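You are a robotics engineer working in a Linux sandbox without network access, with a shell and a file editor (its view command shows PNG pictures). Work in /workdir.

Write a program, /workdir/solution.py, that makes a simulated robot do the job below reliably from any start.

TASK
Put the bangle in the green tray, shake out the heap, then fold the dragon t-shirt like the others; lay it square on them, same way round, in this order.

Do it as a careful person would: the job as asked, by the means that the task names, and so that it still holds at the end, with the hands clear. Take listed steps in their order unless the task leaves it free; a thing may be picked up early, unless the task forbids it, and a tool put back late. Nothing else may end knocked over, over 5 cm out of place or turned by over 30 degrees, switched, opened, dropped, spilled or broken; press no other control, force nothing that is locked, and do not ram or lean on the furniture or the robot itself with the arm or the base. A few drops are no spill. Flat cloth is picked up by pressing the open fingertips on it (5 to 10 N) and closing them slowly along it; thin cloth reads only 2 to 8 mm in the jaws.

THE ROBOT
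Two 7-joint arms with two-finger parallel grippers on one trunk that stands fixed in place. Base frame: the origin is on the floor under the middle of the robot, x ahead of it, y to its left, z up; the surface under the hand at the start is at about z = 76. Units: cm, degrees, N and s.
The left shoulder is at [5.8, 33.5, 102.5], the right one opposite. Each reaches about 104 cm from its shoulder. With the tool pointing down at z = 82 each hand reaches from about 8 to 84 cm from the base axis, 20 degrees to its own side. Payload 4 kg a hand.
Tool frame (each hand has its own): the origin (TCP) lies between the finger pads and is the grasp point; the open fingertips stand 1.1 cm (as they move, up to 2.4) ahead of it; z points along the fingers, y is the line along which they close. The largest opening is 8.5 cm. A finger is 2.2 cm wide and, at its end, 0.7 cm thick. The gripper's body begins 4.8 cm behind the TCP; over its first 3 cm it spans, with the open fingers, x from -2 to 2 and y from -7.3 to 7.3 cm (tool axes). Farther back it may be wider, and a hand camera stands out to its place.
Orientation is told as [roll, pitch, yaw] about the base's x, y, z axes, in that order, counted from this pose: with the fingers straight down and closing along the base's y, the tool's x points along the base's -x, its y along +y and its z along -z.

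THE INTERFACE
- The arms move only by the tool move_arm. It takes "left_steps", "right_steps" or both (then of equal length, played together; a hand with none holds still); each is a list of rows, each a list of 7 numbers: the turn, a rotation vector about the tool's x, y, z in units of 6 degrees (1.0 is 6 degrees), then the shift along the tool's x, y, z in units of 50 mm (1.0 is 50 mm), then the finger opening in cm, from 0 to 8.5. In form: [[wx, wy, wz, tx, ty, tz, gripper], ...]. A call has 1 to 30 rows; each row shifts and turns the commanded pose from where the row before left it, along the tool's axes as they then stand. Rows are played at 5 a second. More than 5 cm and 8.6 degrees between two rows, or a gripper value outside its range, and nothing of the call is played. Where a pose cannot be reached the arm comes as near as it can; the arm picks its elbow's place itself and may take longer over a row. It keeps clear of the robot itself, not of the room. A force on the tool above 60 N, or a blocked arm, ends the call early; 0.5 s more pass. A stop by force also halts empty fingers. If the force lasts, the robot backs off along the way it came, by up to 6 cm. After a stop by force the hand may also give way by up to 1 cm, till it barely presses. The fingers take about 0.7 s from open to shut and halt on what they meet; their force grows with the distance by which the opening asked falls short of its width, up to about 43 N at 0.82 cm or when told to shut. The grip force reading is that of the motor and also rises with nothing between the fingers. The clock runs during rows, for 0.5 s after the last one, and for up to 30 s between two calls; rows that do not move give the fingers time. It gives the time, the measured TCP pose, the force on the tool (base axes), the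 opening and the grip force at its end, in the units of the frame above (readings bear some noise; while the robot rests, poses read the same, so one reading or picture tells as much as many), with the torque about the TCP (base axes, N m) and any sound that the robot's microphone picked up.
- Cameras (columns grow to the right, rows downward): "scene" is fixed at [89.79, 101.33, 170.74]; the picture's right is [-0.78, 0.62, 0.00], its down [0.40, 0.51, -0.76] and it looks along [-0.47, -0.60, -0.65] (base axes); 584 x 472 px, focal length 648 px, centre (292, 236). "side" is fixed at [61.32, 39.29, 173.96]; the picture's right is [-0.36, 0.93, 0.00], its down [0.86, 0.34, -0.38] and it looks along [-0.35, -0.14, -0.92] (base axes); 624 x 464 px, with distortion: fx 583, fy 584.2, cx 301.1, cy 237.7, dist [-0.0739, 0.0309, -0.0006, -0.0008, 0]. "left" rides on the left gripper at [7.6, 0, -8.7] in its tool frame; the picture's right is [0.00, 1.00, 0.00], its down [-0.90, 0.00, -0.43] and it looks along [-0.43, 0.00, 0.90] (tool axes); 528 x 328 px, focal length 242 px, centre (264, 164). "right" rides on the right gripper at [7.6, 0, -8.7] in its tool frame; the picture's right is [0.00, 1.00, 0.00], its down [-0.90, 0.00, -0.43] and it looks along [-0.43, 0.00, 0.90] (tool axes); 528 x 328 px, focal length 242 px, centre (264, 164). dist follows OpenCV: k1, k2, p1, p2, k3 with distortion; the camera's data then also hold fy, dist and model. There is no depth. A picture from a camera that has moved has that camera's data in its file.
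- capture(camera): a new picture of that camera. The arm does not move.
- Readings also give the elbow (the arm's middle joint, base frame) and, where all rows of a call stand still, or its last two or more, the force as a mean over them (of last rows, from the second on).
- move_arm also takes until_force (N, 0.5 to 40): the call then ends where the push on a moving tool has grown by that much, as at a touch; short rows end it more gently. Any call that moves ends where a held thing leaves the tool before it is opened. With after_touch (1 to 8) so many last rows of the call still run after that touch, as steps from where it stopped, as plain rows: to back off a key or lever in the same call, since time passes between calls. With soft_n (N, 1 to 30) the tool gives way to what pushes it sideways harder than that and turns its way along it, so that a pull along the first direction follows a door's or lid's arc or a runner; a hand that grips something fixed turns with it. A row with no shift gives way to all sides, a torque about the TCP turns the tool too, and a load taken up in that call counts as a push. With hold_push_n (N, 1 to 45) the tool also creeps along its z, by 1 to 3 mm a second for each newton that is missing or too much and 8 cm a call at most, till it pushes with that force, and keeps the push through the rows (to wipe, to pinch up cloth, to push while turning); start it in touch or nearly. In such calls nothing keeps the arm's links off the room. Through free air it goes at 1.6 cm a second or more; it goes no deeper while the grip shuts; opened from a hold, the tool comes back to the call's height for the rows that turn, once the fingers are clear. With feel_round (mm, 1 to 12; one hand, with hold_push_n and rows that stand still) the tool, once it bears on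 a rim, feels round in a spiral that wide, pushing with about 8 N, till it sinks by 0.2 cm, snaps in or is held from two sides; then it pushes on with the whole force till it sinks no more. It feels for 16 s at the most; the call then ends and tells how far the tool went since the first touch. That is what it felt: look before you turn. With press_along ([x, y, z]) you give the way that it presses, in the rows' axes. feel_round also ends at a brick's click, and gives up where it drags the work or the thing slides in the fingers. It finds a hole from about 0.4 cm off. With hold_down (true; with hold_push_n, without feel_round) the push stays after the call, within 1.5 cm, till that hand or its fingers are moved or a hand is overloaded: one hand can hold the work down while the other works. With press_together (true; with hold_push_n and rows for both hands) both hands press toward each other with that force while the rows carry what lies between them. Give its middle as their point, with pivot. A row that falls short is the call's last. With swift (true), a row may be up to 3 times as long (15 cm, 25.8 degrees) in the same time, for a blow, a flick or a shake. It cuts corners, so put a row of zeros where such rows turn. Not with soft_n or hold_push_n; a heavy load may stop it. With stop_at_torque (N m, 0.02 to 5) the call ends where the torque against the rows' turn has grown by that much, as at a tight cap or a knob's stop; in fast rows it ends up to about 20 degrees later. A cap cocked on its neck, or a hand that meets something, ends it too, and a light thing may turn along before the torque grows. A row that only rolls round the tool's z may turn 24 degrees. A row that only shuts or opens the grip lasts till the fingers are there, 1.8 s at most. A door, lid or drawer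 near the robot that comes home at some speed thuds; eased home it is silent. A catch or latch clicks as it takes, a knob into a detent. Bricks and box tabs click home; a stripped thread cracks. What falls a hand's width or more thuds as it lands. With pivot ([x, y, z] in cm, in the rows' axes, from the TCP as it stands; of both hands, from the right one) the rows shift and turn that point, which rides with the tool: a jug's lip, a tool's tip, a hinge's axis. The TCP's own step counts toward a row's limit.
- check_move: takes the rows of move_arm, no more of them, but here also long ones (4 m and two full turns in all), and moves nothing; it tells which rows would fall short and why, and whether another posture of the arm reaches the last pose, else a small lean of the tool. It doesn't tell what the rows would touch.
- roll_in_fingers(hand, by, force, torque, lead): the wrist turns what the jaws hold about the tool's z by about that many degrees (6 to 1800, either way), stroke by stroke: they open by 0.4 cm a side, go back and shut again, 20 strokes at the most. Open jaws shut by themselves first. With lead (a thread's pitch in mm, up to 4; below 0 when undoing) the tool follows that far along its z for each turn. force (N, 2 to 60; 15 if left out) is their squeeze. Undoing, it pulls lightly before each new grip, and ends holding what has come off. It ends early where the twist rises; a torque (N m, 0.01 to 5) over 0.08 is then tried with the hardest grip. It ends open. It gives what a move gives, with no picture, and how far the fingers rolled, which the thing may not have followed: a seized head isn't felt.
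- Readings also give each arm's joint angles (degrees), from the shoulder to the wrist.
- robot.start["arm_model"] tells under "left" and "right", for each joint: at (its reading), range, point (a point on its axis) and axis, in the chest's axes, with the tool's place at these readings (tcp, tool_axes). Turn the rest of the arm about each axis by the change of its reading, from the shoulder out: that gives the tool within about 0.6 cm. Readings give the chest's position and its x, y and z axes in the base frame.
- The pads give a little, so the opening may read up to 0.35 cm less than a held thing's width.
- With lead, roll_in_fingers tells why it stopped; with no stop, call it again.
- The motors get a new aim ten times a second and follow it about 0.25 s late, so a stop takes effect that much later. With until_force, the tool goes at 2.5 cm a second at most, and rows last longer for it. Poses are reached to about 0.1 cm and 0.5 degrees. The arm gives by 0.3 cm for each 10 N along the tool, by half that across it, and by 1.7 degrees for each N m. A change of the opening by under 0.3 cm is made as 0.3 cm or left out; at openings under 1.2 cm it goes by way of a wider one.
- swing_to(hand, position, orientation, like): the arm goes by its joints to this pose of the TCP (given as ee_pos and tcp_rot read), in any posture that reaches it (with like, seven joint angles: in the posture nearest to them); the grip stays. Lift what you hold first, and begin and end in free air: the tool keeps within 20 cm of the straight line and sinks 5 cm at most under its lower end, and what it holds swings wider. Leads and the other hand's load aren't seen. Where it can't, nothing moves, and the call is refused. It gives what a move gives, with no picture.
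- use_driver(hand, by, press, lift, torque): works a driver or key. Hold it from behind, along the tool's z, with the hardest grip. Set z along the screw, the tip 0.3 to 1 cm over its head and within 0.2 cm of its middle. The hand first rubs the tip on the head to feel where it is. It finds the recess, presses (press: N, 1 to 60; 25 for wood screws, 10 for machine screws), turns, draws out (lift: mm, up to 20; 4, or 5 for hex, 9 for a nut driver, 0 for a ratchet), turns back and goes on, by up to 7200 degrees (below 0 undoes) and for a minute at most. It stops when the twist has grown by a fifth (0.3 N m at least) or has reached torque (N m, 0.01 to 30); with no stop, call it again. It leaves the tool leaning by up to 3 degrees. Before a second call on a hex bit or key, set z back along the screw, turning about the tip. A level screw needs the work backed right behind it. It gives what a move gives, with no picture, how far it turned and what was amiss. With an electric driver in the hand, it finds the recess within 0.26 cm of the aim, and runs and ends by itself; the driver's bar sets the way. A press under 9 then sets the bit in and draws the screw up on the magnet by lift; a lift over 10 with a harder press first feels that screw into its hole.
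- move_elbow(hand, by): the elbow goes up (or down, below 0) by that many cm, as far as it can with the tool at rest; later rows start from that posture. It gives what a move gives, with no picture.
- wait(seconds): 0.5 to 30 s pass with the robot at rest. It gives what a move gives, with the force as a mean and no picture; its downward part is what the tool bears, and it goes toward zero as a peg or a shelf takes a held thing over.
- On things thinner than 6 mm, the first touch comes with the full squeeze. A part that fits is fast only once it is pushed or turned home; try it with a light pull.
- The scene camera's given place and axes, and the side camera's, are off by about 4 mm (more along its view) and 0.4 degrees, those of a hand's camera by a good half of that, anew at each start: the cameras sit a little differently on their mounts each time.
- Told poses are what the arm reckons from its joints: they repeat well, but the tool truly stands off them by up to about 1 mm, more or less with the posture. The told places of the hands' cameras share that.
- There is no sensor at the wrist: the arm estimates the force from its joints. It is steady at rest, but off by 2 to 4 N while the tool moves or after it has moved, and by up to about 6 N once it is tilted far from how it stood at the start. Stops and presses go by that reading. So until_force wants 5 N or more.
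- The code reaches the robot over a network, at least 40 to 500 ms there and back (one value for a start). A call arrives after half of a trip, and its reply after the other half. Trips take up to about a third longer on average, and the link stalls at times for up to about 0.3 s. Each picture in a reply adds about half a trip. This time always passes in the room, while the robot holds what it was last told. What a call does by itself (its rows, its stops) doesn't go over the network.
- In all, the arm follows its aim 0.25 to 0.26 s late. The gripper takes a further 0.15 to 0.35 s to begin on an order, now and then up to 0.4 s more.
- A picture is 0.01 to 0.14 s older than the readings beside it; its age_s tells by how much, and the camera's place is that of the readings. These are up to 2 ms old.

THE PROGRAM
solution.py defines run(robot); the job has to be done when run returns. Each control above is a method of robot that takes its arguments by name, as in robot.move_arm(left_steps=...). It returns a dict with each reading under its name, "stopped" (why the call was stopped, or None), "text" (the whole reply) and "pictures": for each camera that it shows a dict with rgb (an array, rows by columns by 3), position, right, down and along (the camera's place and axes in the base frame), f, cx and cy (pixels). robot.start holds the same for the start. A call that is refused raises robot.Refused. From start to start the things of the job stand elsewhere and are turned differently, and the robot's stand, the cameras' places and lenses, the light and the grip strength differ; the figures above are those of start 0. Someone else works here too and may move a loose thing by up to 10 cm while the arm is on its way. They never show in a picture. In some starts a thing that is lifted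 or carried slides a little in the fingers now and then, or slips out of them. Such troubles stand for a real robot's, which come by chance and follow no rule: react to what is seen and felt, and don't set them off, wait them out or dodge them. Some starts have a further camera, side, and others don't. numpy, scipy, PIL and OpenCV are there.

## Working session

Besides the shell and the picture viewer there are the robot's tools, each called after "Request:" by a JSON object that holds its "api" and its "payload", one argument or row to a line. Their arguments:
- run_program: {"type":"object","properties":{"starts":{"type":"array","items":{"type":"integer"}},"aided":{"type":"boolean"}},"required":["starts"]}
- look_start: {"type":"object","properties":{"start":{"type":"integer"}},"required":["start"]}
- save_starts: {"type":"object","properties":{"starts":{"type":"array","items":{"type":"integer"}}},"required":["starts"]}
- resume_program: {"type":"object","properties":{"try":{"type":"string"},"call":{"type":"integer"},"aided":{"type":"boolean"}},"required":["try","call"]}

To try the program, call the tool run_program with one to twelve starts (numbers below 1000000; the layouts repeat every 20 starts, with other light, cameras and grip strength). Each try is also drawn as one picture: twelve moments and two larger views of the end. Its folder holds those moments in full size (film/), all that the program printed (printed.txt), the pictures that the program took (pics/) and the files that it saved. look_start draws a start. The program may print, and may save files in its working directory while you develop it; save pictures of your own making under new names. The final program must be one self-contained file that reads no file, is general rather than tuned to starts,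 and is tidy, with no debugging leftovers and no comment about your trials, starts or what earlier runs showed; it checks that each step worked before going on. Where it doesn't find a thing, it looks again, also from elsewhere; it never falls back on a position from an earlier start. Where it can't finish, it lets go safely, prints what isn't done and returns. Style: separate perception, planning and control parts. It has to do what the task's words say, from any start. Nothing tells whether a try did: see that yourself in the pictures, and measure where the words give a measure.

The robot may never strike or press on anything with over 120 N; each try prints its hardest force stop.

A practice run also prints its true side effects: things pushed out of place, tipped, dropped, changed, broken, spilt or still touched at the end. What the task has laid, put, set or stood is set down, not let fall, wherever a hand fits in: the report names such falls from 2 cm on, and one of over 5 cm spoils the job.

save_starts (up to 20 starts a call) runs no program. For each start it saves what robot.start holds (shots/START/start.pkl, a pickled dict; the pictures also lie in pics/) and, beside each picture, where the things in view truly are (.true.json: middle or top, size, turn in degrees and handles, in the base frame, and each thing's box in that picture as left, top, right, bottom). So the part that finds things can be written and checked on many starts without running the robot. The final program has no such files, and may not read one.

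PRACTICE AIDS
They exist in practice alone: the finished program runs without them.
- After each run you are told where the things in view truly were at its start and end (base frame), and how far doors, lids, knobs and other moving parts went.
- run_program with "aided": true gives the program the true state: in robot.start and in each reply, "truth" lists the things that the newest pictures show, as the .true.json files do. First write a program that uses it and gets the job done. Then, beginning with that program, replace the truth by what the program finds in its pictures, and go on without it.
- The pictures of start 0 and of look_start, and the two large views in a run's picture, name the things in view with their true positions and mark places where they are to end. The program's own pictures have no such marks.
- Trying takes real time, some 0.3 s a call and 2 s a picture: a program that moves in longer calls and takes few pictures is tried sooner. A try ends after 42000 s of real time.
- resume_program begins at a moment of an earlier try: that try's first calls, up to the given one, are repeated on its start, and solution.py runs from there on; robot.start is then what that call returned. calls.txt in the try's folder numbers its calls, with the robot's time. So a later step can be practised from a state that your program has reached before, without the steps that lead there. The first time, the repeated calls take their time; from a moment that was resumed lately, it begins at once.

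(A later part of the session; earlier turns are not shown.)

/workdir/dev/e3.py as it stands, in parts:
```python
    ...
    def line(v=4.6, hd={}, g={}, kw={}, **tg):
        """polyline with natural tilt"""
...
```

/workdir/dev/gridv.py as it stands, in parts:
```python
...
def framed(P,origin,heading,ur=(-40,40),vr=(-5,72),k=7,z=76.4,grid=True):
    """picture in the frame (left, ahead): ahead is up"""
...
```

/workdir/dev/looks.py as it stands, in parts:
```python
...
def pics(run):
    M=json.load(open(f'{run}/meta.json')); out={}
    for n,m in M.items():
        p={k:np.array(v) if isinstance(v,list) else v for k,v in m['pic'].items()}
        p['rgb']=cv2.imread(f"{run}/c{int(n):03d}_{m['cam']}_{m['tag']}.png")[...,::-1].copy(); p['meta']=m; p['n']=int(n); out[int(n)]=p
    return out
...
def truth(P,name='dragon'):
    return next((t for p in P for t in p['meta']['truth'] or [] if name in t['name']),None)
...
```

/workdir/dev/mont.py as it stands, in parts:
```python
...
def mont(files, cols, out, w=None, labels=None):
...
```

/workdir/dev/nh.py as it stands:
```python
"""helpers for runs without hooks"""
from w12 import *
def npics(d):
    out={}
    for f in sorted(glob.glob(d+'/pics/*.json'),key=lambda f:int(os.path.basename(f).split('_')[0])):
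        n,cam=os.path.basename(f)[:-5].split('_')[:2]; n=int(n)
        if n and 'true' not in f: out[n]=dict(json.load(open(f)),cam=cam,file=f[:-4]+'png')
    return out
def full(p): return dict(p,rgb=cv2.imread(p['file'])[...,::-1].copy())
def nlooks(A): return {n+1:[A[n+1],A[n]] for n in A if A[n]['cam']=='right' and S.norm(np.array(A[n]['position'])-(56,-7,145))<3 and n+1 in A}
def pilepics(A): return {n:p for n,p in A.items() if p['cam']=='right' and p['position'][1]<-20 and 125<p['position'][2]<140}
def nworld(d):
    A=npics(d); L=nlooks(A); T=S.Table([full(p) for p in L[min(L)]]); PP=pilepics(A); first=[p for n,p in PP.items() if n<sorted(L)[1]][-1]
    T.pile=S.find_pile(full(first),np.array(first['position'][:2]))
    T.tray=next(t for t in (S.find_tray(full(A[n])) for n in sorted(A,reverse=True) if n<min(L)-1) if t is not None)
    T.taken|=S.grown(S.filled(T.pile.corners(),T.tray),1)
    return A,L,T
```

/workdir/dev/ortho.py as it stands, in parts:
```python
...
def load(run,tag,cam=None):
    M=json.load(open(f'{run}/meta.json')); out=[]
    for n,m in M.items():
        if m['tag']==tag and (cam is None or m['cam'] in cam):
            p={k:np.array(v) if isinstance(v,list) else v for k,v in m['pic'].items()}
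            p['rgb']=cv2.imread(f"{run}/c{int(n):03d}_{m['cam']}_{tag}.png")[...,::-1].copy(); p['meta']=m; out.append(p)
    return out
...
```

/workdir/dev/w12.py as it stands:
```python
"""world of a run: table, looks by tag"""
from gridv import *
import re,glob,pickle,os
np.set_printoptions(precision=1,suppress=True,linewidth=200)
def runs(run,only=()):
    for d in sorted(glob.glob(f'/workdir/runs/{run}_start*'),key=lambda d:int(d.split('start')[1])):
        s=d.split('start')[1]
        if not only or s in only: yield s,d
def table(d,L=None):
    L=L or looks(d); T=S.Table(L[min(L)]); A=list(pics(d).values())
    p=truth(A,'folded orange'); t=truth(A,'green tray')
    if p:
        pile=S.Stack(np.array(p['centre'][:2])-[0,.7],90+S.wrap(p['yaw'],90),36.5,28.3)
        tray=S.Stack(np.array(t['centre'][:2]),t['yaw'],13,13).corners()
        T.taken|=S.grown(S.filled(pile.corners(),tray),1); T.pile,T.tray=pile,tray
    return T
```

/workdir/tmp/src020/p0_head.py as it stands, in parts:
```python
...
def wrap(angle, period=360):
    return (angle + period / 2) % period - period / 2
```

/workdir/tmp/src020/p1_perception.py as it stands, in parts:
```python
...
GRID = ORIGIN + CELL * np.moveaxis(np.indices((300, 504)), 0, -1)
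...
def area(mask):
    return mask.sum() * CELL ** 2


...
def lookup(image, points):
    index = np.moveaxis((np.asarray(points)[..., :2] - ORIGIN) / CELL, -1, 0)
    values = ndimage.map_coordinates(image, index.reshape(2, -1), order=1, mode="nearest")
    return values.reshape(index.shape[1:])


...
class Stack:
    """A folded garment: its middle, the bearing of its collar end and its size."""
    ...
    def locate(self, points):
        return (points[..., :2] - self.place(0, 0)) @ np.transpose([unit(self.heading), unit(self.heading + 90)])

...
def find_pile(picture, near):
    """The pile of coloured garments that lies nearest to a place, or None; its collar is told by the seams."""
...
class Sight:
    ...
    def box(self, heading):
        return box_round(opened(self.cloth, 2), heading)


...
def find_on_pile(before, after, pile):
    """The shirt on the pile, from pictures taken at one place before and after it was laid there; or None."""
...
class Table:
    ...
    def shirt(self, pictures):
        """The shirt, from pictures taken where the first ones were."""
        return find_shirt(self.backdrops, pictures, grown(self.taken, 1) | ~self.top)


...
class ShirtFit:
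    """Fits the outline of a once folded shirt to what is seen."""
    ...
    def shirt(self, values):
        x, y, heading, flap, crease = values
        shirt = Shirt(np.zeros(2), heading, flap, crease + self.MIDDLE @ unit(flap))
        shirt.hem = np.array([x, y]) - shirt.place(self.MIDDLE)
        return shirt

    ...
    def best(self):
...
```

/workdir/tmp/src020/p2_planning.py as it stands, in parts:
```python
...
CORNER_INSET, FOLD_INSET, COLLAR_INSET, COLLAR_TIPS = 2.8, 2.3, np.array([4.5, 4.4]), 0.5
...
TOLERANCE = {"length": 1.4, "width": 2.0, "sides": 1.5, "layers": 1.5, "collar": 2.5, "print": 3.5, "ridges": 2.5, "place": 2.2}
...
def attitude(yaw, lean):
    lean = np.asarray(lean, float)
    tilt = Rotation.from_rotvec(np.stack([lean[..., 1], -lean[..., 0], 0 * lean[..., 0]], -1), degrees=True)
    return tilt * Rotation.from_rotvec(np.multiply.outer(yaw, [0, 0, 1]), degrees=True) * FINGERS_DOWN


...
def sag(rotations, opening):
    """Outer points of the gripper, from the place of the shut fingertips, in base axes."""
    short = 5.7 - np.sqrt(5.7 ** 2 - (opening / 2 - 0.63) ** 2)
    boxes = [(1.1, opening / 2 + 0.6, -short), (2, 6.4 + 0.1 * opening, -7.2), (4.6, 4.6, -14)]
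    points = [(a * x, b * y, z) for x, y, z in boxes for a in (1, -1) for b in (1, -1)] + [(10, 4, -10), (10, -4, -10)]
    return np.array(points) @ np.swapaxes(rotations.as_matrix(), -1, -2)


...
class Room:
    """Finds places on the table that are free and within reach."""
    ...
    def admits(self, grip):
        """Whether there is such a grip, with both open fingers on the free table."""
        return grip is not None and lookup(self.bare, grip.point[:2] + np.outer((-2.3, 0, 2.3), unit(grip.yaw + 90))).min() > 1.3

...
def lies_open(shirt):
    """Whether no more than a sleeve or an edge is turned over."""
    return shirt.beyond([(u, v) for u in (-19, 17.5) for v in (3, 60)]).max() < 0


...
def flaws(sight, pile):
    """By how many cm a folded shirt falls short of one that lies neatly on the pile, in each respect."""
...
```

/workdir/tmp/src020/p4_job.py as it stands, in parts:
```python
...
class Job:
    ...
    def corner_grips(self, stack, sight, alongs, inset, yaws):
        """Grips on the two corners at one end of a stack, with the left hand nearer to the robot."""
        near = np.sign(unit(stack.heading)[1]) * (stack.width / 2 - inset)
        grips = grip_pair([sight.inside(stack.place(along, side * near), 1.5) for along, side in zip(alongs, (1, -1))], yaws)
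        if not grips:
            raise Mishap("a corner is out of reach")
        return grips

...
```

View /workdir/tmp/m.png

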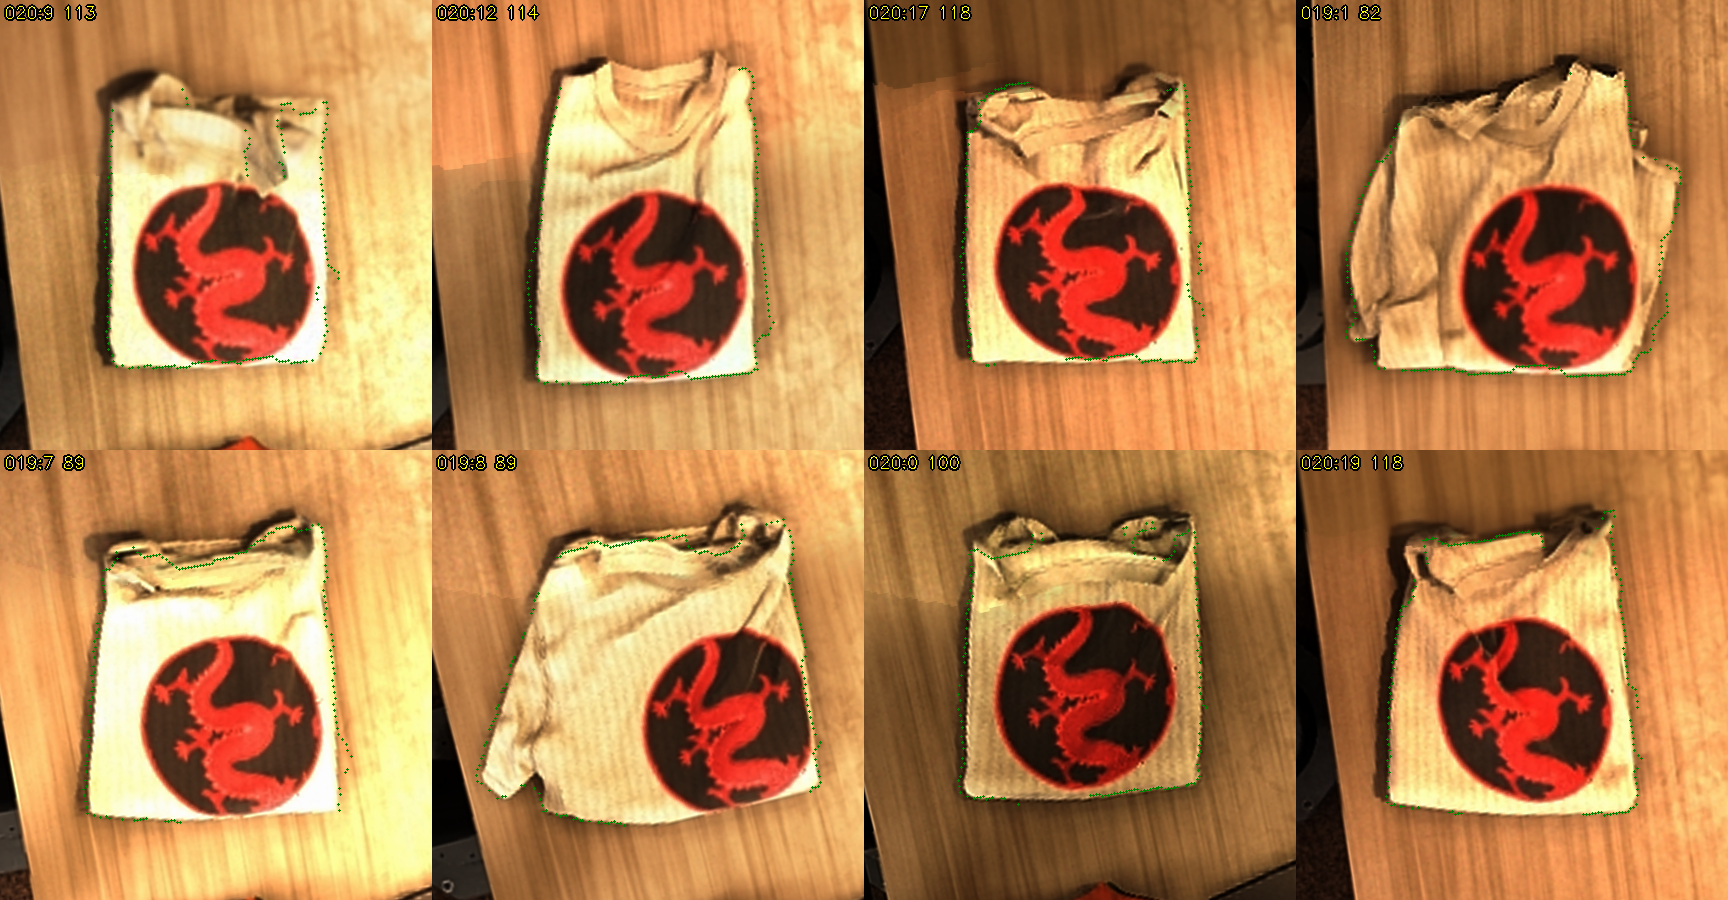

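```bash
cd /workdir/dev; cat > n_acc.py <<'E'
from nh import *
C=[dict(c,run=r,i=i) for r in('016','019','020') for i,c in enumerate(pickle.load(open(f'/workdir/tmp/chain_{r}.pkl','rb')))]
for c in sorted(C,key=lambda c:c['shirt']['misfit']):
    t=c['ft']; f=c['fl'] and dict(c['fl']); n=np.clip(c['neck'],-3.5,1.2)
    s=''
    if f:
        u0=max(abs(v)/S.TOLERANCE[k] for k,v in f.items()); f['collar']-=n; f['print']-=.7*n
        k=max(f,key=lambda k:abs(f[k])/S.TOLERANCE[k]); s='pile w %.1f sides %.1f len %.1f| %.2f -> %.2f %s %.1f'%(f['width'],f['sides'],f['length'],u0,abs(f[k])/S.TOLERANCE[k],k,f[k])
    print(c['run'],'%2d %3s'%(c['i'],c['s']),'misfit %.3f'%c['shirt']['misfit'],'table w %4.1f sides %.1f ridges %4.1f |'%(t['width'],t['sides'],t['ridges']),s)
E
python3 n_acc.py
cat > n_seq.py <<'E'
from nh import *
out={}
for s,d in runs(sys.argv[1],sys.argv[2:]):
    A,L,T=nworld(d); line=[]
    for k in sorted(L)[2:]:
        try: g=T.shirt([full(p) for p in L[k]])
        except S.GiveUp: continue
        if S.area(g.cloth)<1500: line.append(f'{k}:.'); continue
        f=S.ShirtFit(g).best()
        line.append(f"{k}:{'U' if f.face_up else 'D'}{'o' if S.lies_open(f) else 'f'}{1000*f.misfit:.0f}" if f.misfit<.16 else f'{k}:?')
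    print(s,*line,flush=True)
E
timeout 550 python3 n_seq.py 020
```

```text
020 19 118 misfit 0.019 table w -0.5 sides 1.0 ridges  0.6 | pile w 1.3 sides 0.9 len 1.3| 0.94 -> 0.94 length 1.3
016  2  64 misfit 0.021 table w -0.3 sides 1.2 ridges -2.7 | pile w 0.3 sides 0.5 len -0.6| 0.54 -> 0.54 place 1.2
020 11 114 misfit 0.024 table w -0.4 sides 0.9 ridges -0.3 | pile w -0.4 sides 0.8 len 0.3| 1.20 -> 0.90 collar -2.2
020  7 111 misfit 0.026 table w  0.5 sides 0.8 ridges  0.8 | pile w 2.2 sides 0.3 len 0.9| 1.08 -> 1.08 width 2.2
020  9 113 misfit 0.027 table w -3.4 sides 1.5 ridges -2.7 | 
020  6 110 misfit 0.027 table w -1.0 sides 0.5 ridges  1.2 | pile w 0.7 sides 0.4 len 0.5| 0.37 -> 0.37 ridges 0.9
016  0  60 misfit 0.028 table w -1.7 sides 0.7 ridges  0.8 | pile w -0.4 sides 0.7 len 0.1| 0.61 -> 0.61 place 1.3
016  4  71 misfit 0.028 table w -1.4 sides 0.5 ridges  1.5 | pile w -0.0 sides 0.5 len -1.9| 1.33 -> 1.33 length -1.9
020  2 104 misfit 0.028 table w -0.1 sides 0.9 ridges -2.8 | pile w 1.0 sides 0.4 len -0.6| 0.51 -> 0.51 width 1.0
020  8 111 misfit 0.029 table w -1.2 sides 1.1 ridges  1.2 | pile w 1.5 sides 0.8 len 0.7| 0.90 -> 0.75 width 1.5
019  7  89 misfit 0.029 table w  1.2 sides 1.8 ridges -2.4 | 
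019  0  81 misfit 0.029 table w -0.6 sides 0.6 ridges  1.1 | pile w 1.0 sides 0.3 len 0.9| 0.62 -> 0.62 length 0.9
019  3  85 misfit 0.030 table w -0.8 sides 1.2 ridges -2.0 | pile w 1.3 sides 0.6 len -0.2| 0.72 -> 0.72 place 1.6
019 11  96 misfit 0.031 table w  0.2 sides 0.9 ridges  0.9 | pile w 1.1 sides 0.4 len 0.6| 0.80 -> 0.70 print -2.5
016  1  63 misfit 0.032 table w -0.7 sides 0.9 ridges -1.6 | pile w 0.1 sides 0.6 len -0.1| 0.60 -> 0.46 ridges 1.1
020  0 100 misfit 0.032 table w -1.1 sides 0.9 ridges -3.1 | pile w 0.9 sides 0.6 len 1.3| 0.94 -> 0.94 length 1.3
020  5 109 misfit 0.032 table w  0.4 sides 1.3 ridges -2.6 | pile w 0.9 sides 0.9 len -1.3| 1.00 -> 0.91 length -1.3
019 13  98 misfit 0.033 table w -0.2 sides 0.9 ridges  1.3 | pile w 2.3 sides 1.3 len 0.6| 1.17 -> 1.17 width 2.3
020 10 113 misfit 0.033 table w -1.1 sides 0.9 ridges  1.3 | pile w -0.2 sides 1.0 len 1.1| 0.81 -> 0.81 length 1.1
019 12  97 misfit 0.035 table w -1.1 sides 2.1 ridges -0.7 | pile w -0.7 sides 0.5 len 0.5| 0.76 -> 0.51 ridges 1.3
019  4  87 misfit 0.036 table w -0.5 sides 2.0 ridges -1.0 | pile w 0.8 sides 0.8 len 0.7| 0.69 -> 0.69 ridges 1.7
019  2  82 misfit 0.037 table w -0.3 sides 1.8 ridges -1.0 | pile w -0.7 sides 0.6 len 1.0| 0.69 -> 0.80 collar 2.0
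019 10  92 misfit 0.037 table w  0.1 sides 1.1 ridges  2.0 | pile w 1.0 sides 0.3 len -1.0| 0.73 -> 0.73 length -1.0
020 12 114 misfit 0.037 table w -1.6 sides 1.7 ridges -6.1 | 
016  6  74 misfit 0.037 table w -0.3 sides 1.2 ridges  1.2 | pile w 1.8 sides 0.6 len 0.2| 0.89 -> 0.89 width 1.8
020  4 106 misfit 0.040 table w -0.3 sides 0.7 ridges -2.2 | pile w 1.2 sides 0.3 len 0.4| 0.58 -> 0.58 width 1.2
020 17 118 misfit 0.042 table w -1.9 sides 0.8 ridges -5.9 | 
020 13 114 misfit 0.043 table w -2.4 sides 2.6 ridges  1.5 | pile w 2.6 sides 1.9 len -3.5| 2.49 -> 2.49 length -3.5
020 16 115 misfit 0.044 table w -0.7 sides 1.3 ridges  1.4 | pile w 1.9 sides 0.8 len 0.8| 0.96 -> 0.96 width 1.9
020 18 118 misfit 0.046 table w -1.9 sides 0.7 ridges  3.0 | pile w 2.1 sides 0.9 len 0.1| 1.39 -> 1.04 print -3.7
020  1 103 misfit 0.048 table w  0.0 sides 0.9 ridges -2.8 | pile w 0.5 sides 0.4 len 1.2| 0.89 -> 0.89 length 1.2
020 14 114 misfit 0.048 table w -1.2 sides 1.3 ridges -0.7 | pile w 0.5 sides 0.9 len -0.1| 1.30 -> 0.69 place 1.5
016  3  68 misfit 0.051 table w -0.3 sides 0.8 ridges -1.7 | pile w 0.7 sides 0.5 len -2.5| 1.80 -> 1.80 length -2.5
019  1  82 misfit 0.052 table w  8.7 sides 1.7 ridges -2.1 | 
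019  5  88 misfit 0.055 table w -0.4 sides 2.5 ridges  2.1 | pile w 2.1 sides 0.7 len 0.1| 1.40 -> 1.06 width 2.1
020  3 106 misfit 0.059 table w -0.2 sides 1.0 ridges  3.2 | pile w 2.2 sides 0.7 len 1.0| 1.80 -> 1.08 width 2.2
020 20 119 misfit 0.060 table w -0.1 sides 0.5 ridges  1.7 | pile w 3.7 sides 1.4 len -2.3| 1.84 -> 1.84 width 3.7
019  8  89 misfit 0.061 table w  9.3 sides 2.9 ridges  1.9 | 
020 21 119 misfit 0.064 table w -1.0 sides 0.8 ridges  0.4 | pile w 0.6 sides 0.3 len -0.3| 0.79 -> 0.74 print -2.6
019  6  88 misfit 0.068 table w  0.2 sides 1.0 ridges -1.8 | pile w 1.4 sides 0.9 len -0.4| 1.58 -> 1.58 layers 2.4
016  5  72 misfit 0.069 table w -1.9 sides 1.2 ridges  1.0 | pile w 0.9 sides 1.0 len -1.3| 1.60 -> 1.60 layers 2.4
019  9  89 misfit 0.082 table w -0.7 sides 0.7 ridges  1.3 | pile w 1.4 sides 0.4 len 1.4| 0.99 -> 1.20 collar 3.0
020 15 114 misfit 0.085 table w -3.1 sides 1.2 ridges  1.1 | pile w 1.3 sides 1.9 len 0.2| 1.26 -> 1.26 sides 1.9
100 53:. 68:. 83:Uf44 98:Do32 114:Df75 124:Df134 140:.
103 53:. 68:. 83:Uf40 98:Do48 113:Df69 123:Df118 139:.
104 55:. 70:. 85:Uf42 100:Do28 115:Df80 125:Df130 141:.
106 53:. 68:. 83:. 96:. 107:. 121:. 134:. 147:. 160:. 174:? 187:. 199:. 211:Uf45 224:. 237:Df40 250:Uo65 262:Do59 277:Df84 285:Df123 300:. 322:. 333:. 346:Uf74 359:Do40 373:Df67 381:Df121 396:.
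109 53:. 68:. 83:Uf39 98:Do32 118:Df86 127:Df128 143:.
110 53:. 68:. 85:Uf50 99:. 112:Uf36 126:Do27 141:Df82 150:Df132 166:.
111 54:. 69:. 85:Uf74 99:. 113:. 127:Df99 140:. 153:. 167:Uf40 179:. 193:. 205:. 217:. 233:. 248:Df44 261:. 274:Uf49 286:Do26 300:Df65 309:Df115 324:. 345:. 357:. 369:Uf48 380:Do29 394:Df74 402:Df129 417:.
113 60:. 74:. 89:Uf39 104:Do27 115:Df24 124:Df131 141:. 154:. 166:. 179:Df39 192:Do33 202:Df33 211:Df132 227:.
114 52:. 67:. 82:Df90 96:. 111:Uf78 126:Do59 135:Df54 140:Df52 155:Uo35 169:Do24 178:Df34 187:Df139 204:. 227:. 239:. 252:Df78 264:Df79 276:Uo57 288:Do37 297:Df36 305:Df135 320:. 332:. 343:. 356:Uf129 369:Df31 381:Uo85 394:Uo38 406:Do27 414:Df36 423:Df130 431:Df120 441:Df119 452:. 465:Df83 478:Uf51 491:Df87 503:Do88 516:Uo41 527:Do43 536:Df56 544:Df135 561:. 583:. 594:. 606:Uf134 619:Uo149 630:Uo46 642:Do48 650:Df62 658:Df128 672:. 693:. 705:. 716:Uf76 727:Df93 739:Uf97 750:Do85 759:Df95 767:Df139 783:. 803:. 815:. 827:. 838:. 849:. 861:Uf63 873:Do99 884:Uf127 897:Df104
115 53:. 67:. 82:Uf53 97:Do44 112:Df77 122:Df133 138:.
118 55:. 70:. 85:Uf58 100:Do42 109:Df34 119:Df135 135:. 148:. 161:. 175:Uf100 188:Df36 202:Uo66 214:Do46 229:Df82 237:Uf150 253:. 275:. 286:. 299:. 311:. 323:. 335:Df56 347:. 359:Uf53 371:Do19 380:Df26 388:Df127 403:.
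119 58:. 73:. 89:Uf33 103:. 117:Uf44 132:Uo90 146:Do60 161:Df72 170:Df127 187:. 209:. 221:. 235:Df136 247:. 259:Uf60 272:Do64 286:Df64 294:Df132 310:.
```

```bash
cd /workdir/dev; sed -n '124,142p;420,455p' ../runs/020_start114/calls.txt | awk '{printf "%s %s %s | ", $1,$2,$4} END{print ""}'; cat > n_looks.py <<'E'
from nh import *
s,d=next(runs(sys.argv[1],sys.argv[2:3])); A,L,T=nworld(d); ims=[];lab=[]
for k in map(int,sys.argv[4:]):
    im,to=framed([full(p) for p in L[k]],(0,0),0,(-62,72),(15,110),5,76.4,False); im=(255*(im/255.)**1.8).astype(np.uint8); ims.append(im); lab.append(f'{s}:{k}')
mont(ims,int(sys.argv[3]),'/workdir/tmp/m.png',None,lab)
E
python3 n_looks.py 020 114 3 126 135 140 423 431 441
```

```text
124 339.8 move_arm | 125 341.3 move_arm | 126 344.8 move_arm | 127 348.2 move_arm | 128 351.7 move_arm | 129 352.8 move_arm | 130 355.9 move_arm | 131 361.2 move_arm | 132 363.5 move_arm | 133 366.6 move_arm | 134 366.7 capture | 135 366.9 capture | 136 371.9 move_arm | 137 374.1 move_arm | 138 381.6 move_arm | 139 384.4 move_arm | 140 387.1 move_arm | 141 390.5 move_arm | 142 390.6 capture | 420 1198.7 move_arm | 421 1200.5 swing_to | 422 1200.6 capture | 423 1200.8 capture | 424 1206.0 move_arm | 425 1207.4 move_arm | 426 1215.0 move_arm | 427 1219.6 move_arm | 428 1222.0 move_arm | 429 1223.1 move_arm | 430 1226.3 move_arm | 431 1231.7 move_arm | 432 1233.3 move_arm | 433 1236.4 move_arm | 434 1236.6 capture | 435 1236.8 capture | 436 1241.7 move_arm | 437 1244.1 move_arm | 438 1251.6 move_arm | 439 1256.5 move_arm | 440 1260.2 move_arm | 441 1261.2 move_arm | 442 1264.5 move_arm | 443 1269.8 move_arm | 444 1271.2 move_arm | 445 1274.9 move_arm | 446 1275.1 capture | 447 1275.3 capture | 448 1279.9 move_arm | 449 1281.3 move_arm | 450 1289.2 move_arm |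 451 1292.7 move_arm | 452 1296.5 move_arm | 453 1297.6 move_arm | 454 1300.8 move_arm | 455 1306.2 move_arm | 
```

View /workdir/tmp/m.png

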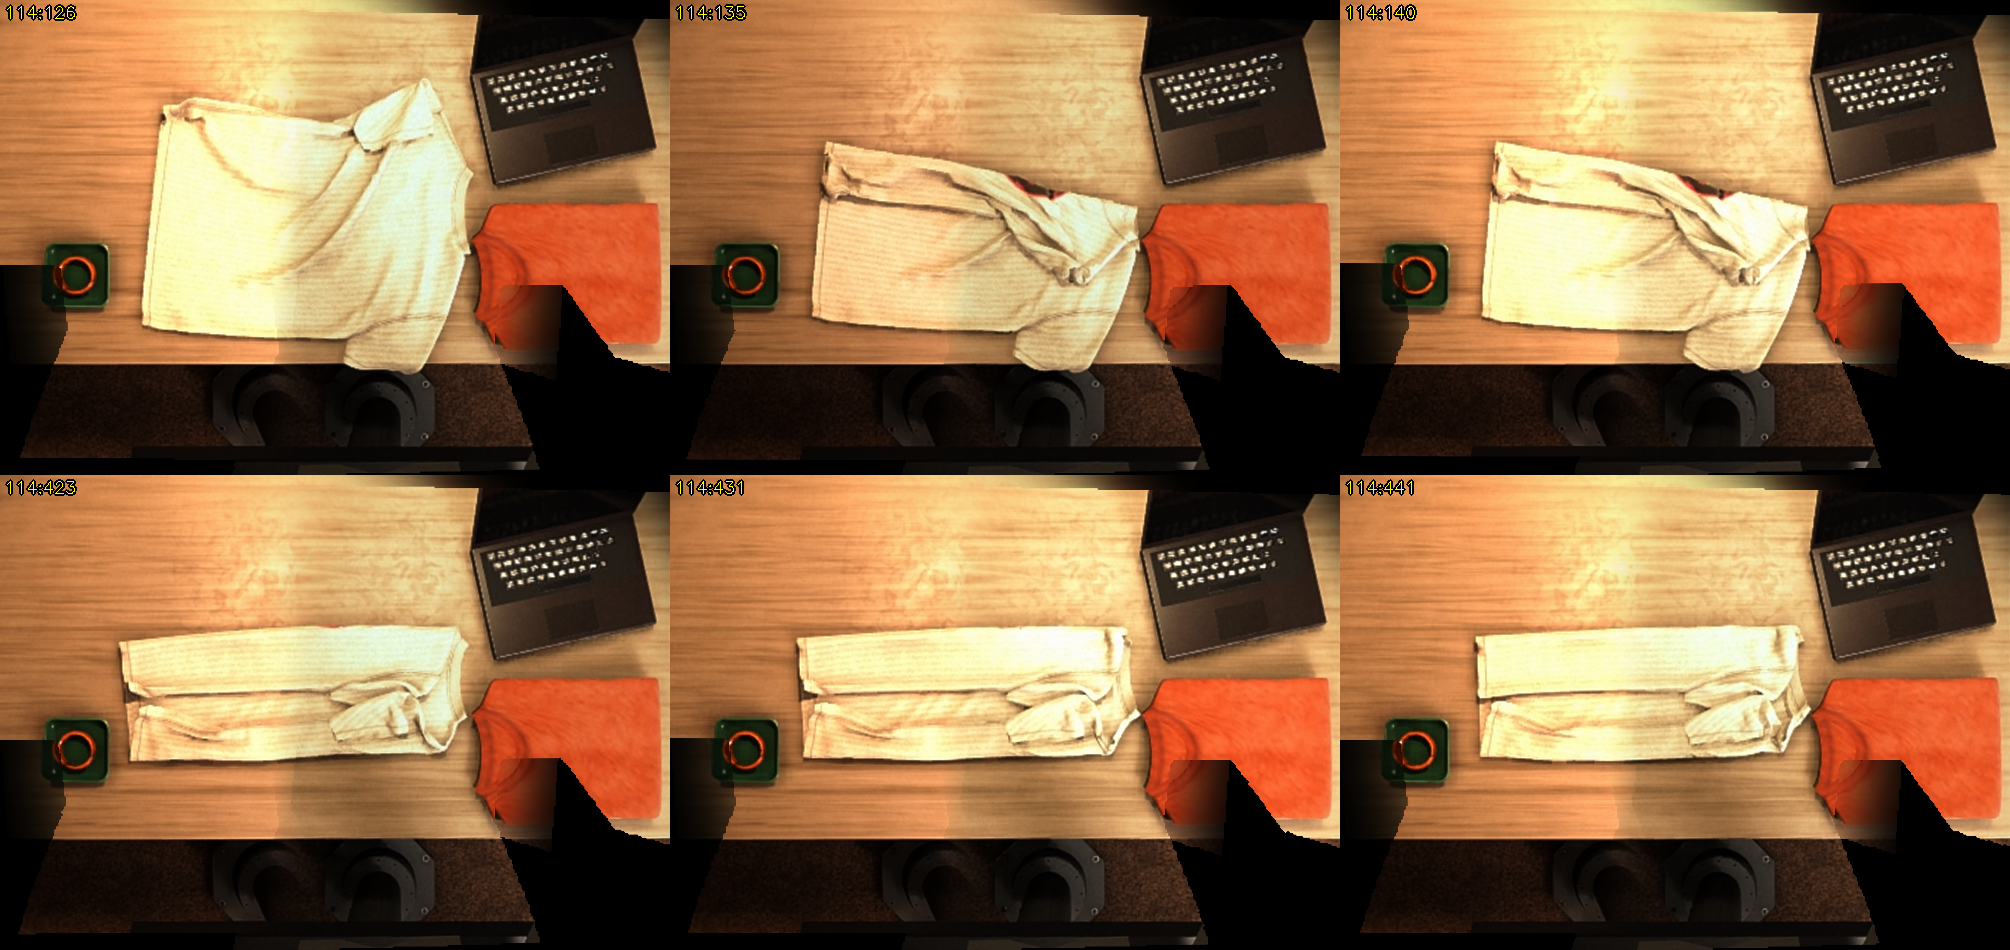

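```bash
cd /workdir/dev; cat > e23.py <<'E'
from nh import *
s,d=next(runs('020',['114'])); A,L,T=nworld(d)
print({k:v for k,v in A[423].items() if k not in('right','down','along')})
caps=[l.split() for l in open(d+'/calls.txt') if 'capture' in l]; keys=sorted(A)
print(len(caps),len(keys))
m=dict(zip(keys,caps)); print([(k,m[k][:2]) for k in (414,423,431,441,452)])
a,b=int(m[414][0]),int(m[452][0]); lines=[l.split() for l in open(d+'/calls.txt')]
print(*['%s:%s+%.1f'%(l[0],l[3][:3],float(l[1])-float(p[1])) for p,l in zip(lines[a-1:b],lines[a:b+1])])
room=S.Room(T,T.pile,T.tray); print(T.pile)
g=T.shirt([full(p) for p in L[423]]); strip=g.box(-87); print(strip)
job=S.Job.__new__(S.Job)
grips=job.corner_grips(strip,g,2*[strip.length-S.COLLAR_INSET[1]],S.COLLAR_INSET[0],2*[strip.heading+90])
for h,p in grips.items():
    rot=S.attitude(p.yaw,p.lean); pts=p.point+S.sag(rot,5.5); print(h,p,room.admits(p),'lacking',(S.lookup(room.floor,pts)+.5-pts[:,2]).round(1))
E
python3 e23.py
```

```text
{'position': [59.06, 35.84, 148.19], 'f': 242.5, 'cx': 264.0, 'cy': 164.0, 'age_s': 0.035, 'cam': 'left', 'file': '/workdir/runs/020_start114/pics/423_left.png'}
167 167
[(414, ['362', '1032.6']), (423, ['370', '1053.0']), (431, ['378', '1076.6']), (441, ['387', '1098.4']), (452, ['398', '1131.9'])]
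363:mov+3.4 364:mov+1.4 365:mov+7.4 366:mov+3.0 367:mov+1.9 368:mov+3.0 369:cap+0.1 370:cap+0.2 371:mov+4.5 372:mov+1.5 373:mov+9.2 374:mov+2.0 375:mov+3.7 376:mov+2.4 377:cap+0.1 378:cap+0.2 379:mov+3.6 380:mov+1.4 381:mov+6.2 382:mov+2.1 383:mov+3.1 384:mov+2.5 385:swi+2.5 386:cap+0.2 387:cap+0.2 388:mov+4.5 389:mov+1.5 390:mov+1.5 391:mov+7.3 392:mov+4.4 393:mov+3.6 394:mov+5.7 395:mov+1.8 396:mov+2.9 397:cap+0.1 398:cap+0.2 399:mov+3.4
Stack(middle=array([ 55.1, -40.7]), heading=np.float64(91.34723913669586), length=np.float64(36.21637796541443), width=np.float64(28.435359846888975))
Stack(middle=array([66.4, 13.3]), heading=np.float32(-88.59967), length=np.float64(68.13808202959598), width=np.float64(26.71805320614826))
right Pose(point=array([ 76., -16.,  76.]), yaw=np.float64(1.40032958984375), lean=array([4. , 0.1])) True lacking [  0.    0.    0.2   0.2  -6.8  -6.8  -6.5  -6.5 -13.8 -13.8 -13.1 -13.1 -10.2 -10.2]
left Pose(point=array([ 58.3, -16.7,  76. ]), yaw=np.float64(-28.59967041015625), lean=array([ 36.9, -20.1])) True lacking [ -0.5  -0.5   0.9   0.9  -6.2  -6.2  -3.5  -3.5 -13.  -13.   -6.8  -6.8 -13.6 -13.6]
```

```bash
cd /workdir/runs; grep -h "Mishap" 01[569]_start*/log.txt | cut -c1-90 | sed 's/[0-9.]\+/#/g' | sort | uniq -c | sort -rn | head; for d in 019_start* 016_start*; do grep -h "fold_across.take.pinch" $d/log.txt | python3 -c "
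import sys,re
o=[]
for l in sys.stdin:
    F=re.findall(r'F\[(.*?)\] g([\d.]+)',l); o.append(l.split()[3]+' '+' '.join(f'[{a}]{g}' for a,g in F))
for i in range(0,len(o),3): print('$d',' | '.join(o[i:i+3]))
"; done
```

```text
      8   ! Mishap the fingers hold nothing
      2   ! Mishap stopped in row # (left hand): the held thing left the tool; the commanded pose 
      1   ! Mishap the strip is not neat
      1   ! Mishap the fingers came up empty
      1   ! Mishap the ends cannot be taken
      1   ! Mishap stopped in row # (right hand): the held thing left the tool; the commanded pose
      1   ! Mishap stopped in row # (left hand): the held thing left the tool; the commanded pose
019_start81 +5.2 [-1,-2,-2]5.5 [0,0,1]5.47 | +1.6 [1,1,3]5.5 [-2,0,5]5.5 | +8.4 [0,1,7]0.67 [0,2,8]0.67
019_start82 +3.6 [0,1,-2]5.53 [1,0,-1]5.49 | +1.4 [-1,1,1]5.56 [0,-2,2]5.53 | +8.0 [1,3,7]0.73 [1,2,11]0.66
019_start82 +3.9 [0,1,-2]5.53 [-1,1,2]5.53 | +1.3 [0,2,2]5.56 [-2,0,4]5.56 | +7.9 [-1,2,6]0.84 [-3,-2,9]0.66
019_start85 +4.1 [2,2,-2]5.51 [1,1,-1]5.51 | +1.5 [2,3,4]5.54 [0,0,5]5.51 | +7.8 [2,3,8]0.5 [0,1,9]0.65
019_start87 +4.0 [1,-1,0]5.51 [-1,-1,2]5.51 | +1.4 [1,0,6]5.56 [-2,0,3]5.56 | +7.7 [3,1,10]0.68 [-3,-1,8]0.73
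019_start88 +5.4 [-2,2,-1]5.54 [2,1,0]5.54 | +1.6 [-1,1,6]5.54 [1,1,4]5.58 | +7.9 [0,4,12]0.62 [0,1,5]0.66
019_start88 +4.8 [0,2,0]5.54 [0,0,-1]5.54 | +1.7 [0,1,5]5.58 [-1,1,5]5.58 | +7.8 [-1,2,10]0.39 [0,3,6]0.66
019_start89 +4.4 [0,0,0]5.49 [0,0,0]5.53 | +1.3 [0,0,4]5.53 [0,-2,5]5.53 | +7.3 [0,0,8]0.68 [-1,0,9]0.4
019_start89 +3.6 [0,1,1]5.53 [-1,-2,0]5.53 | +1.3 [0,0,3]5.56 [0,-1,5]5.56 | +7.4 [1,2,9]0.6 [0,0,7]0.56
019_start89 +4.3 [-1,0,-1]5.53 [-2,-1,0]5.53 | +1.4 [0,-1,3]5.56 [-1,-2,5]5.56 | +7.9 [0,0,12]0.6 [0,-1,8]0.6
019_start92 +4.6 [1,-2,0]5.48 [-1,-1,1]5.51 | +1.4 [-1,0,8]5.48 [-2,-1,4]5.55 | +3.5 [-1,-2,8]0.52 [-1,-1,9]0.59
019_start96 +3.9 [0,1,-1]5.52 [1,0,0]5.52 | +1.5 [-1,1,4]5.57 [-1,-1,6]5.57 | +8.0 [0,2,8]0.73 [0,2,8]0.64
019_start97 +4.5 [-1,2,2]5.51 [2,0,1]5.51 | +1.5 [-2,2,5]5.55 [1,-1,6]5.55 | +7.8 [1,1,5]0.72 [0,1,8]0.8
019_start98 +4.4 [2,0,-2]5.51 [0,-1,1]5.51 | +1.4 [4,1,1]5.57 [-1,-1,3]5.57 | +7.9 [4,1,6]0.43 [-2,2,7]0.81
016_start60 +5.2 [0,1,0]5.51 [-1,-1,2]5.51 | +1.7 [-1,1,4]5.56 [-2,0,5]5.56 | +7.8 [0,2,8]0.68 [-1,1,9]0.65
016_start63 +4.9 [-1,1,1]5.52 [-1,-1,0]5.52 | +1.5 [0,0,2]5.56 [-2,-2,5]5.56 | +8.1 [-1,1,8]0.67 [-1,1,9]0.71
016_start64 +5.2 [0,-2,0]5.54 [1,0,0]5.5 | +1.6 [0,-3,2]5.58 [0,0,4]5.54 | +8.1 [1,-2,6]0.55 [-1,1,10]0.82
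016_start68 +5.4 [2,-1,1]5.51 [-1,0,0]5.51 | +1.5 [2,-1,8]5.55 [-2,0,4]5.51 | +8.3 [2,-1,10]0.8 [0,0,8]0.72
016_start71 +5.3 [0,0,-1]5.52 [0,2,2]5.52 | +1.5 [1,1,5]5.6 [-1,1,5]5.56 | +7.8 [3,2,7]0.72 [1,3,9]0.76
016_start72 +4.1 [-2,-1,0]5.48 [0,0,1]5.51 | +1.4 [-5,2,7]5.48 [-1,1,4]5.57 | +7.8 [-3,1,8]0.75 [-1,2,4]0.67
016_start74 +4.2 [2,-1,2]5.52 [0,1,1]5.47 | +1.5 [0,-1,5]5.56 [-1,0,4]5.52 | +7.8 [3,1,10]0.56 [0,3,6]0.6
```

```bash
cd /workdir/dev; cat > e24.py <<'E'
from w12 import *
first=True
for r in ('016','019'):
  for s,d in runs(r):
    A=pics(d)
    for n,p in A.items():
        if p['meta']['cam']=='right' and p['position'][1]<-20 and p['position'][2]>115 and p['meta']['tag'].startswith('stack_up'):
            if 'measure_pile' in p['meta']['tag']: before=p; continue
            pile=S.find_pile(before,np.array(before['position'][:2])); g=S.find_on_pile(before,p,pile)
            t=truth([p]); o=truth([before],'folded orange')
            if first: print(t,o); first=False
            if g and t:
                f=S.flaws(g,pile); print(r,s,'mine: len %.1f w %.1f'%(f['length'],f['width']),'| true',t['size'],t.get('yaw'),'pile',o and o['size'],o and o.get('yaw'),'centre diff',o and np.array(t['centre'])-o['centre'])
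E
python3 e24.py
```

```text
{'name': 'dragon t-shirt', 'centre': [38.9, -38.0, 81.4], 'corners': [[51.8, -52.7, 81.9], [50.8, -19.8, 81.9], [26.1, -21.3, 80.9], [28.2, -54.1, 81.3]], 'top_z': 84.5, 'own_corners': [[38.6, -25.7, 80.9], [41.7, -24.2, 80.3], [44.2, -35.8, 80.8], [32.8, -36.1, 82.1]], 'lies_open': 0.27, 'neck': [38.5, -18.5, 80.1]} {'name': 'folded orange t-shirt', 'centre': [39.8, -35.3, 78.9], 'size': [28.6, 37.2, 2.0], 'yaw': 1.0, 'tilt': 0, 'foot_top_z': [78.0, 79.9]}Traceback (most recent call last):
  File "/workdir/dev/e24.py", line 13, in <module>
    f=S.flaws(g,pile); print(r,s,'mine: len %.1f w %.1f'%(f['length'],f['width']),'| true',t['size'],t.get('yaw'),'pile',o and o['size'],o and o.get('yaw'),'centre diff',o and np.array(t['centre'])-o['centre'])
                                                                                           ~^^^^^^^^
KeyError: 'size'
```

```bash
cd /workdir/dev; cat > e24.py <<'E'
from w12 import *
ims=[];lab=[]
for r in ('016','019'):
  for s,d in runs(r):
    A=pics(d)
    for n,p in A.items():
        if p['meta']['cam']=='right' and p['position'][1]<-20 and p['position'][2]>115 and p['meta']['tag'].startswith('stack_up'):
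            if 'measure_pile' in p['meta']['tag']: before=p; continue
            pile=S.find_pile(before,np.array(before['position'][:2])); g=S.find_on_pile(before,p,pile)
            t=truth([p]); o=truth([before],'folded orange')
            if g and t and o:
                f=S.flaws(g,pile); c=np.array(t['corners']); P=S.Stack(np.array(o['centre'][:2]),90+S.wrap(o['yaw'],90),37.2,28.6); q=P.locate(c)-(18.6,0)
                m=P.locate(S.GRID[g.cloth])-(18.6,0); nk=P.locate(np.array(t['neck']))-(18.6,0)
                print(r,s,'mine len %4.1f w %4.1f collar %4.1f'%(f['length'],f['width'],f['collar']),'along %.1f..%.1f across %.1f..%.1f'%(m[:,0].min(),m[:,0].max(),m[:,1].min(),m[:,1].max()),'| true corners',q.round(1).tolist(),'z',c[:,2].tolist(),'top',t['top_z'],'neck',nk)
E
python3 e24.py
```

```text
016 60 mine len  0.1 w -0.4 collar  0.0 along -19.2..17.2 across -13.2..14.3 | true corners [[-17.6, -11.7], [15.3, -11.3], [14.2, 13.5], [-18.6, 11.9]] z [81.9, 81.9, 80.9, 81.3] top 84.5 neck [16.8  1. ]
016 63 mine len -0.1 w  0.1 collar -1.5 along -18.5..19.2 across -14.0..14.9 | true corners [[-14.0, -13.4], [18.2, -10.5], [15.6, 14.7], [-17.7, 12.6]] z [82.7, 81.2, 81.0, 83.4] top 84.2 neck [17.3  1.8]
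016 64 mine len -0.6 w  0.3 collar  0.5 along -19.3..16.6 across -14.0..14.7 | true corners [[-17.8, -12.6], [14.6, -12.6], [14.2, 13.9], [-18.1, 12.3]] z [81.8, 80.3, 81.2, 81.5] top 83.9 neck [15.2  1. ]
016 68 mine len -2.5 w  0.7 collar  3.2 along -16.8..16.6 across -14.7..14.0 | true corners [[-15.0, -13.7], [14.1, -13.9], [14.7, 12.2], [-16.4, 12.9]] z [81.0, 78.3, 82.5, 81.6] top 84.6 neck [15.9 -0.8]
016 71 mine len -1.9 w -0.0 collar  0.8 along -18.2..17.8 across -13.0..14.7 | true corners [[-15.1, -12.1], [17.6, -10.2], [14.5, 13.9], [-17.8, 11.7]] z [81.3, 81.0, 81.1, 81.8] top 84.0 neck [16.3  2.8]
016 72 mine len -1.3 w  0.9 collar  0.8 along -18.2..17.2 across -14.4..14.3 | true corners [[-16.2, -13.1], [12.1, -14.6], [13.4, 12.9], [-17.1, 11.7]] z [81.8, 80.1, 81.2, 81.8] top 84.6 neck [15.4  1. ]
016 74 mine len  0.2 w  1.8 collar -1.8 along -18.6..18.4 across -15.5..14.3 | true corners [[-17.5, -13.8], [16.9, -12.8], [16.8, 11.1], [-16.2, 12.8]] z [82.3, 82.6, 81.1, 81.6] top 84.0 neck [17.2 -2.1]
019 81 mine len  0.9 w  1.0 collar -0.8 along -19.2..17.8 across -14.7..14.5 | true corners [[-17.6, -13.8], [15.6, -13.6], [15.0, 13.9], [-17.8, 11.8]] z [82.1, 81.5, 80.8, 83.0] top 84.7 neck [16.6 -0.7]
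019 82 mine len  1.0 w -0.7 collar  1.5 along -19.4..18.0 across -13.9..13.5 | true corners [[-16.5, -11.3], [16.3, -12.7], [14.4, 12.5], [-17.9, 12.8]] z [81.1, 81.3, 82.4, 81.9] top 83.8 neck [16.1  1.8]
019 85 mine len -0.2 w  1.3 collar -1.2 along -18.7..17.7 across -16.4..13.1 | true corners [[-16.8, -14.2], [14.7, -15.8], [14.2, 12.6], [-17.9, 11.4]] z [80.6, 80.2, 80.0, 81.5] top 83.8 neck [16.3 -2.3]
019 87 mine len  0.7 w  0.8 collar  0.0 along -19.0..19.1 across -14.8..14.1 | true corners [[-16.7, -13.2], [17.5, -13.6], [15.4, 13.5], [-18.2, 12.2]] z [82.0, 81.2, 81.8, 82.5] top 83.9 neck [18.2  0.4]
019 88 mine len  0.1 w  2.1 collar  3.5 along -17.9..18.1 across -16.0..14.3 | true corners [[-16.8, -14.0], [15.3, -15.1], [13.9, 13.2], [-16.5, 11.7]] z [81.8, 79.9, 82.0, 82.3] top 83.9 neck [16.5  2.7]
019 88 mine len -0.4 w  1.4 collar  2.5 along -17.3..18.2 across -15.7..14.2 | true corners [[-16.0, -13.2], [12.9, -15.8], [15.1, 12.7], [-15.8, 12.6]] z [82.7, 79.7, 81.1, 81.6] top 84.2 neck [16.9  1.7]
019 89 mine len  1.4 w  1.4 collar  0.8 along -18.4..19.0 across -14.4..15.1 | true corners [[-16.7, -13.4], [17.2, -13.3], [16.1, 13.3], [-16.4, 13.0]] z [81.3, 80.9, 82.6, 80.8] top 84.2 neck [19.4 -0.3]
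019 92 mine len -1.0 w  1.0 collar -1.0 along -16.4..19.0 across -14.4..15.7 | true corners [[-14.4, -14.0], [16.8, -11.7], [18.0, 14.4], [-16.7, 12.9]] z [81.9, 81.3, 81.0, 82.7] top 84.2 neck [18.3  1.5]
019 96 mine len  0.6 w  1.1 collar -1.5 along -18.6..18.1 across -14.6..14.4 | true corners [[-17.1, -13.4], [15.6, -14.1], [14.6, 13.9], [-17.5, 12.5]] z [81.7, 81.0, 80.8, 81.8] top 84.0 neck [16.2 -1.6]
019 97 mine len  0.5 w -0.7 collar -1.8 along -18.2..19.1 across -13.5..14.2 | true corners [[-17.2, -11.9], [16.3, -13.1], [16.2, 10.6], [-16.4, 12.2]] z [82.4, 81.5, 81.4, 81.7] top 84.0 neck [17.9 -1.9]
019 98 mine len  0.6 w  2.3 collar -2.5 along -19.6..17.5 across -15.7..14.7 | true corners [[-17.8, -13.5], [15.5, -14.3], [13.1, 14.2], [-15.1, 12.8]] z [83.2, 80.1, 81.8, 81.8] top 84.0 neck [16.1 -2.7]
```

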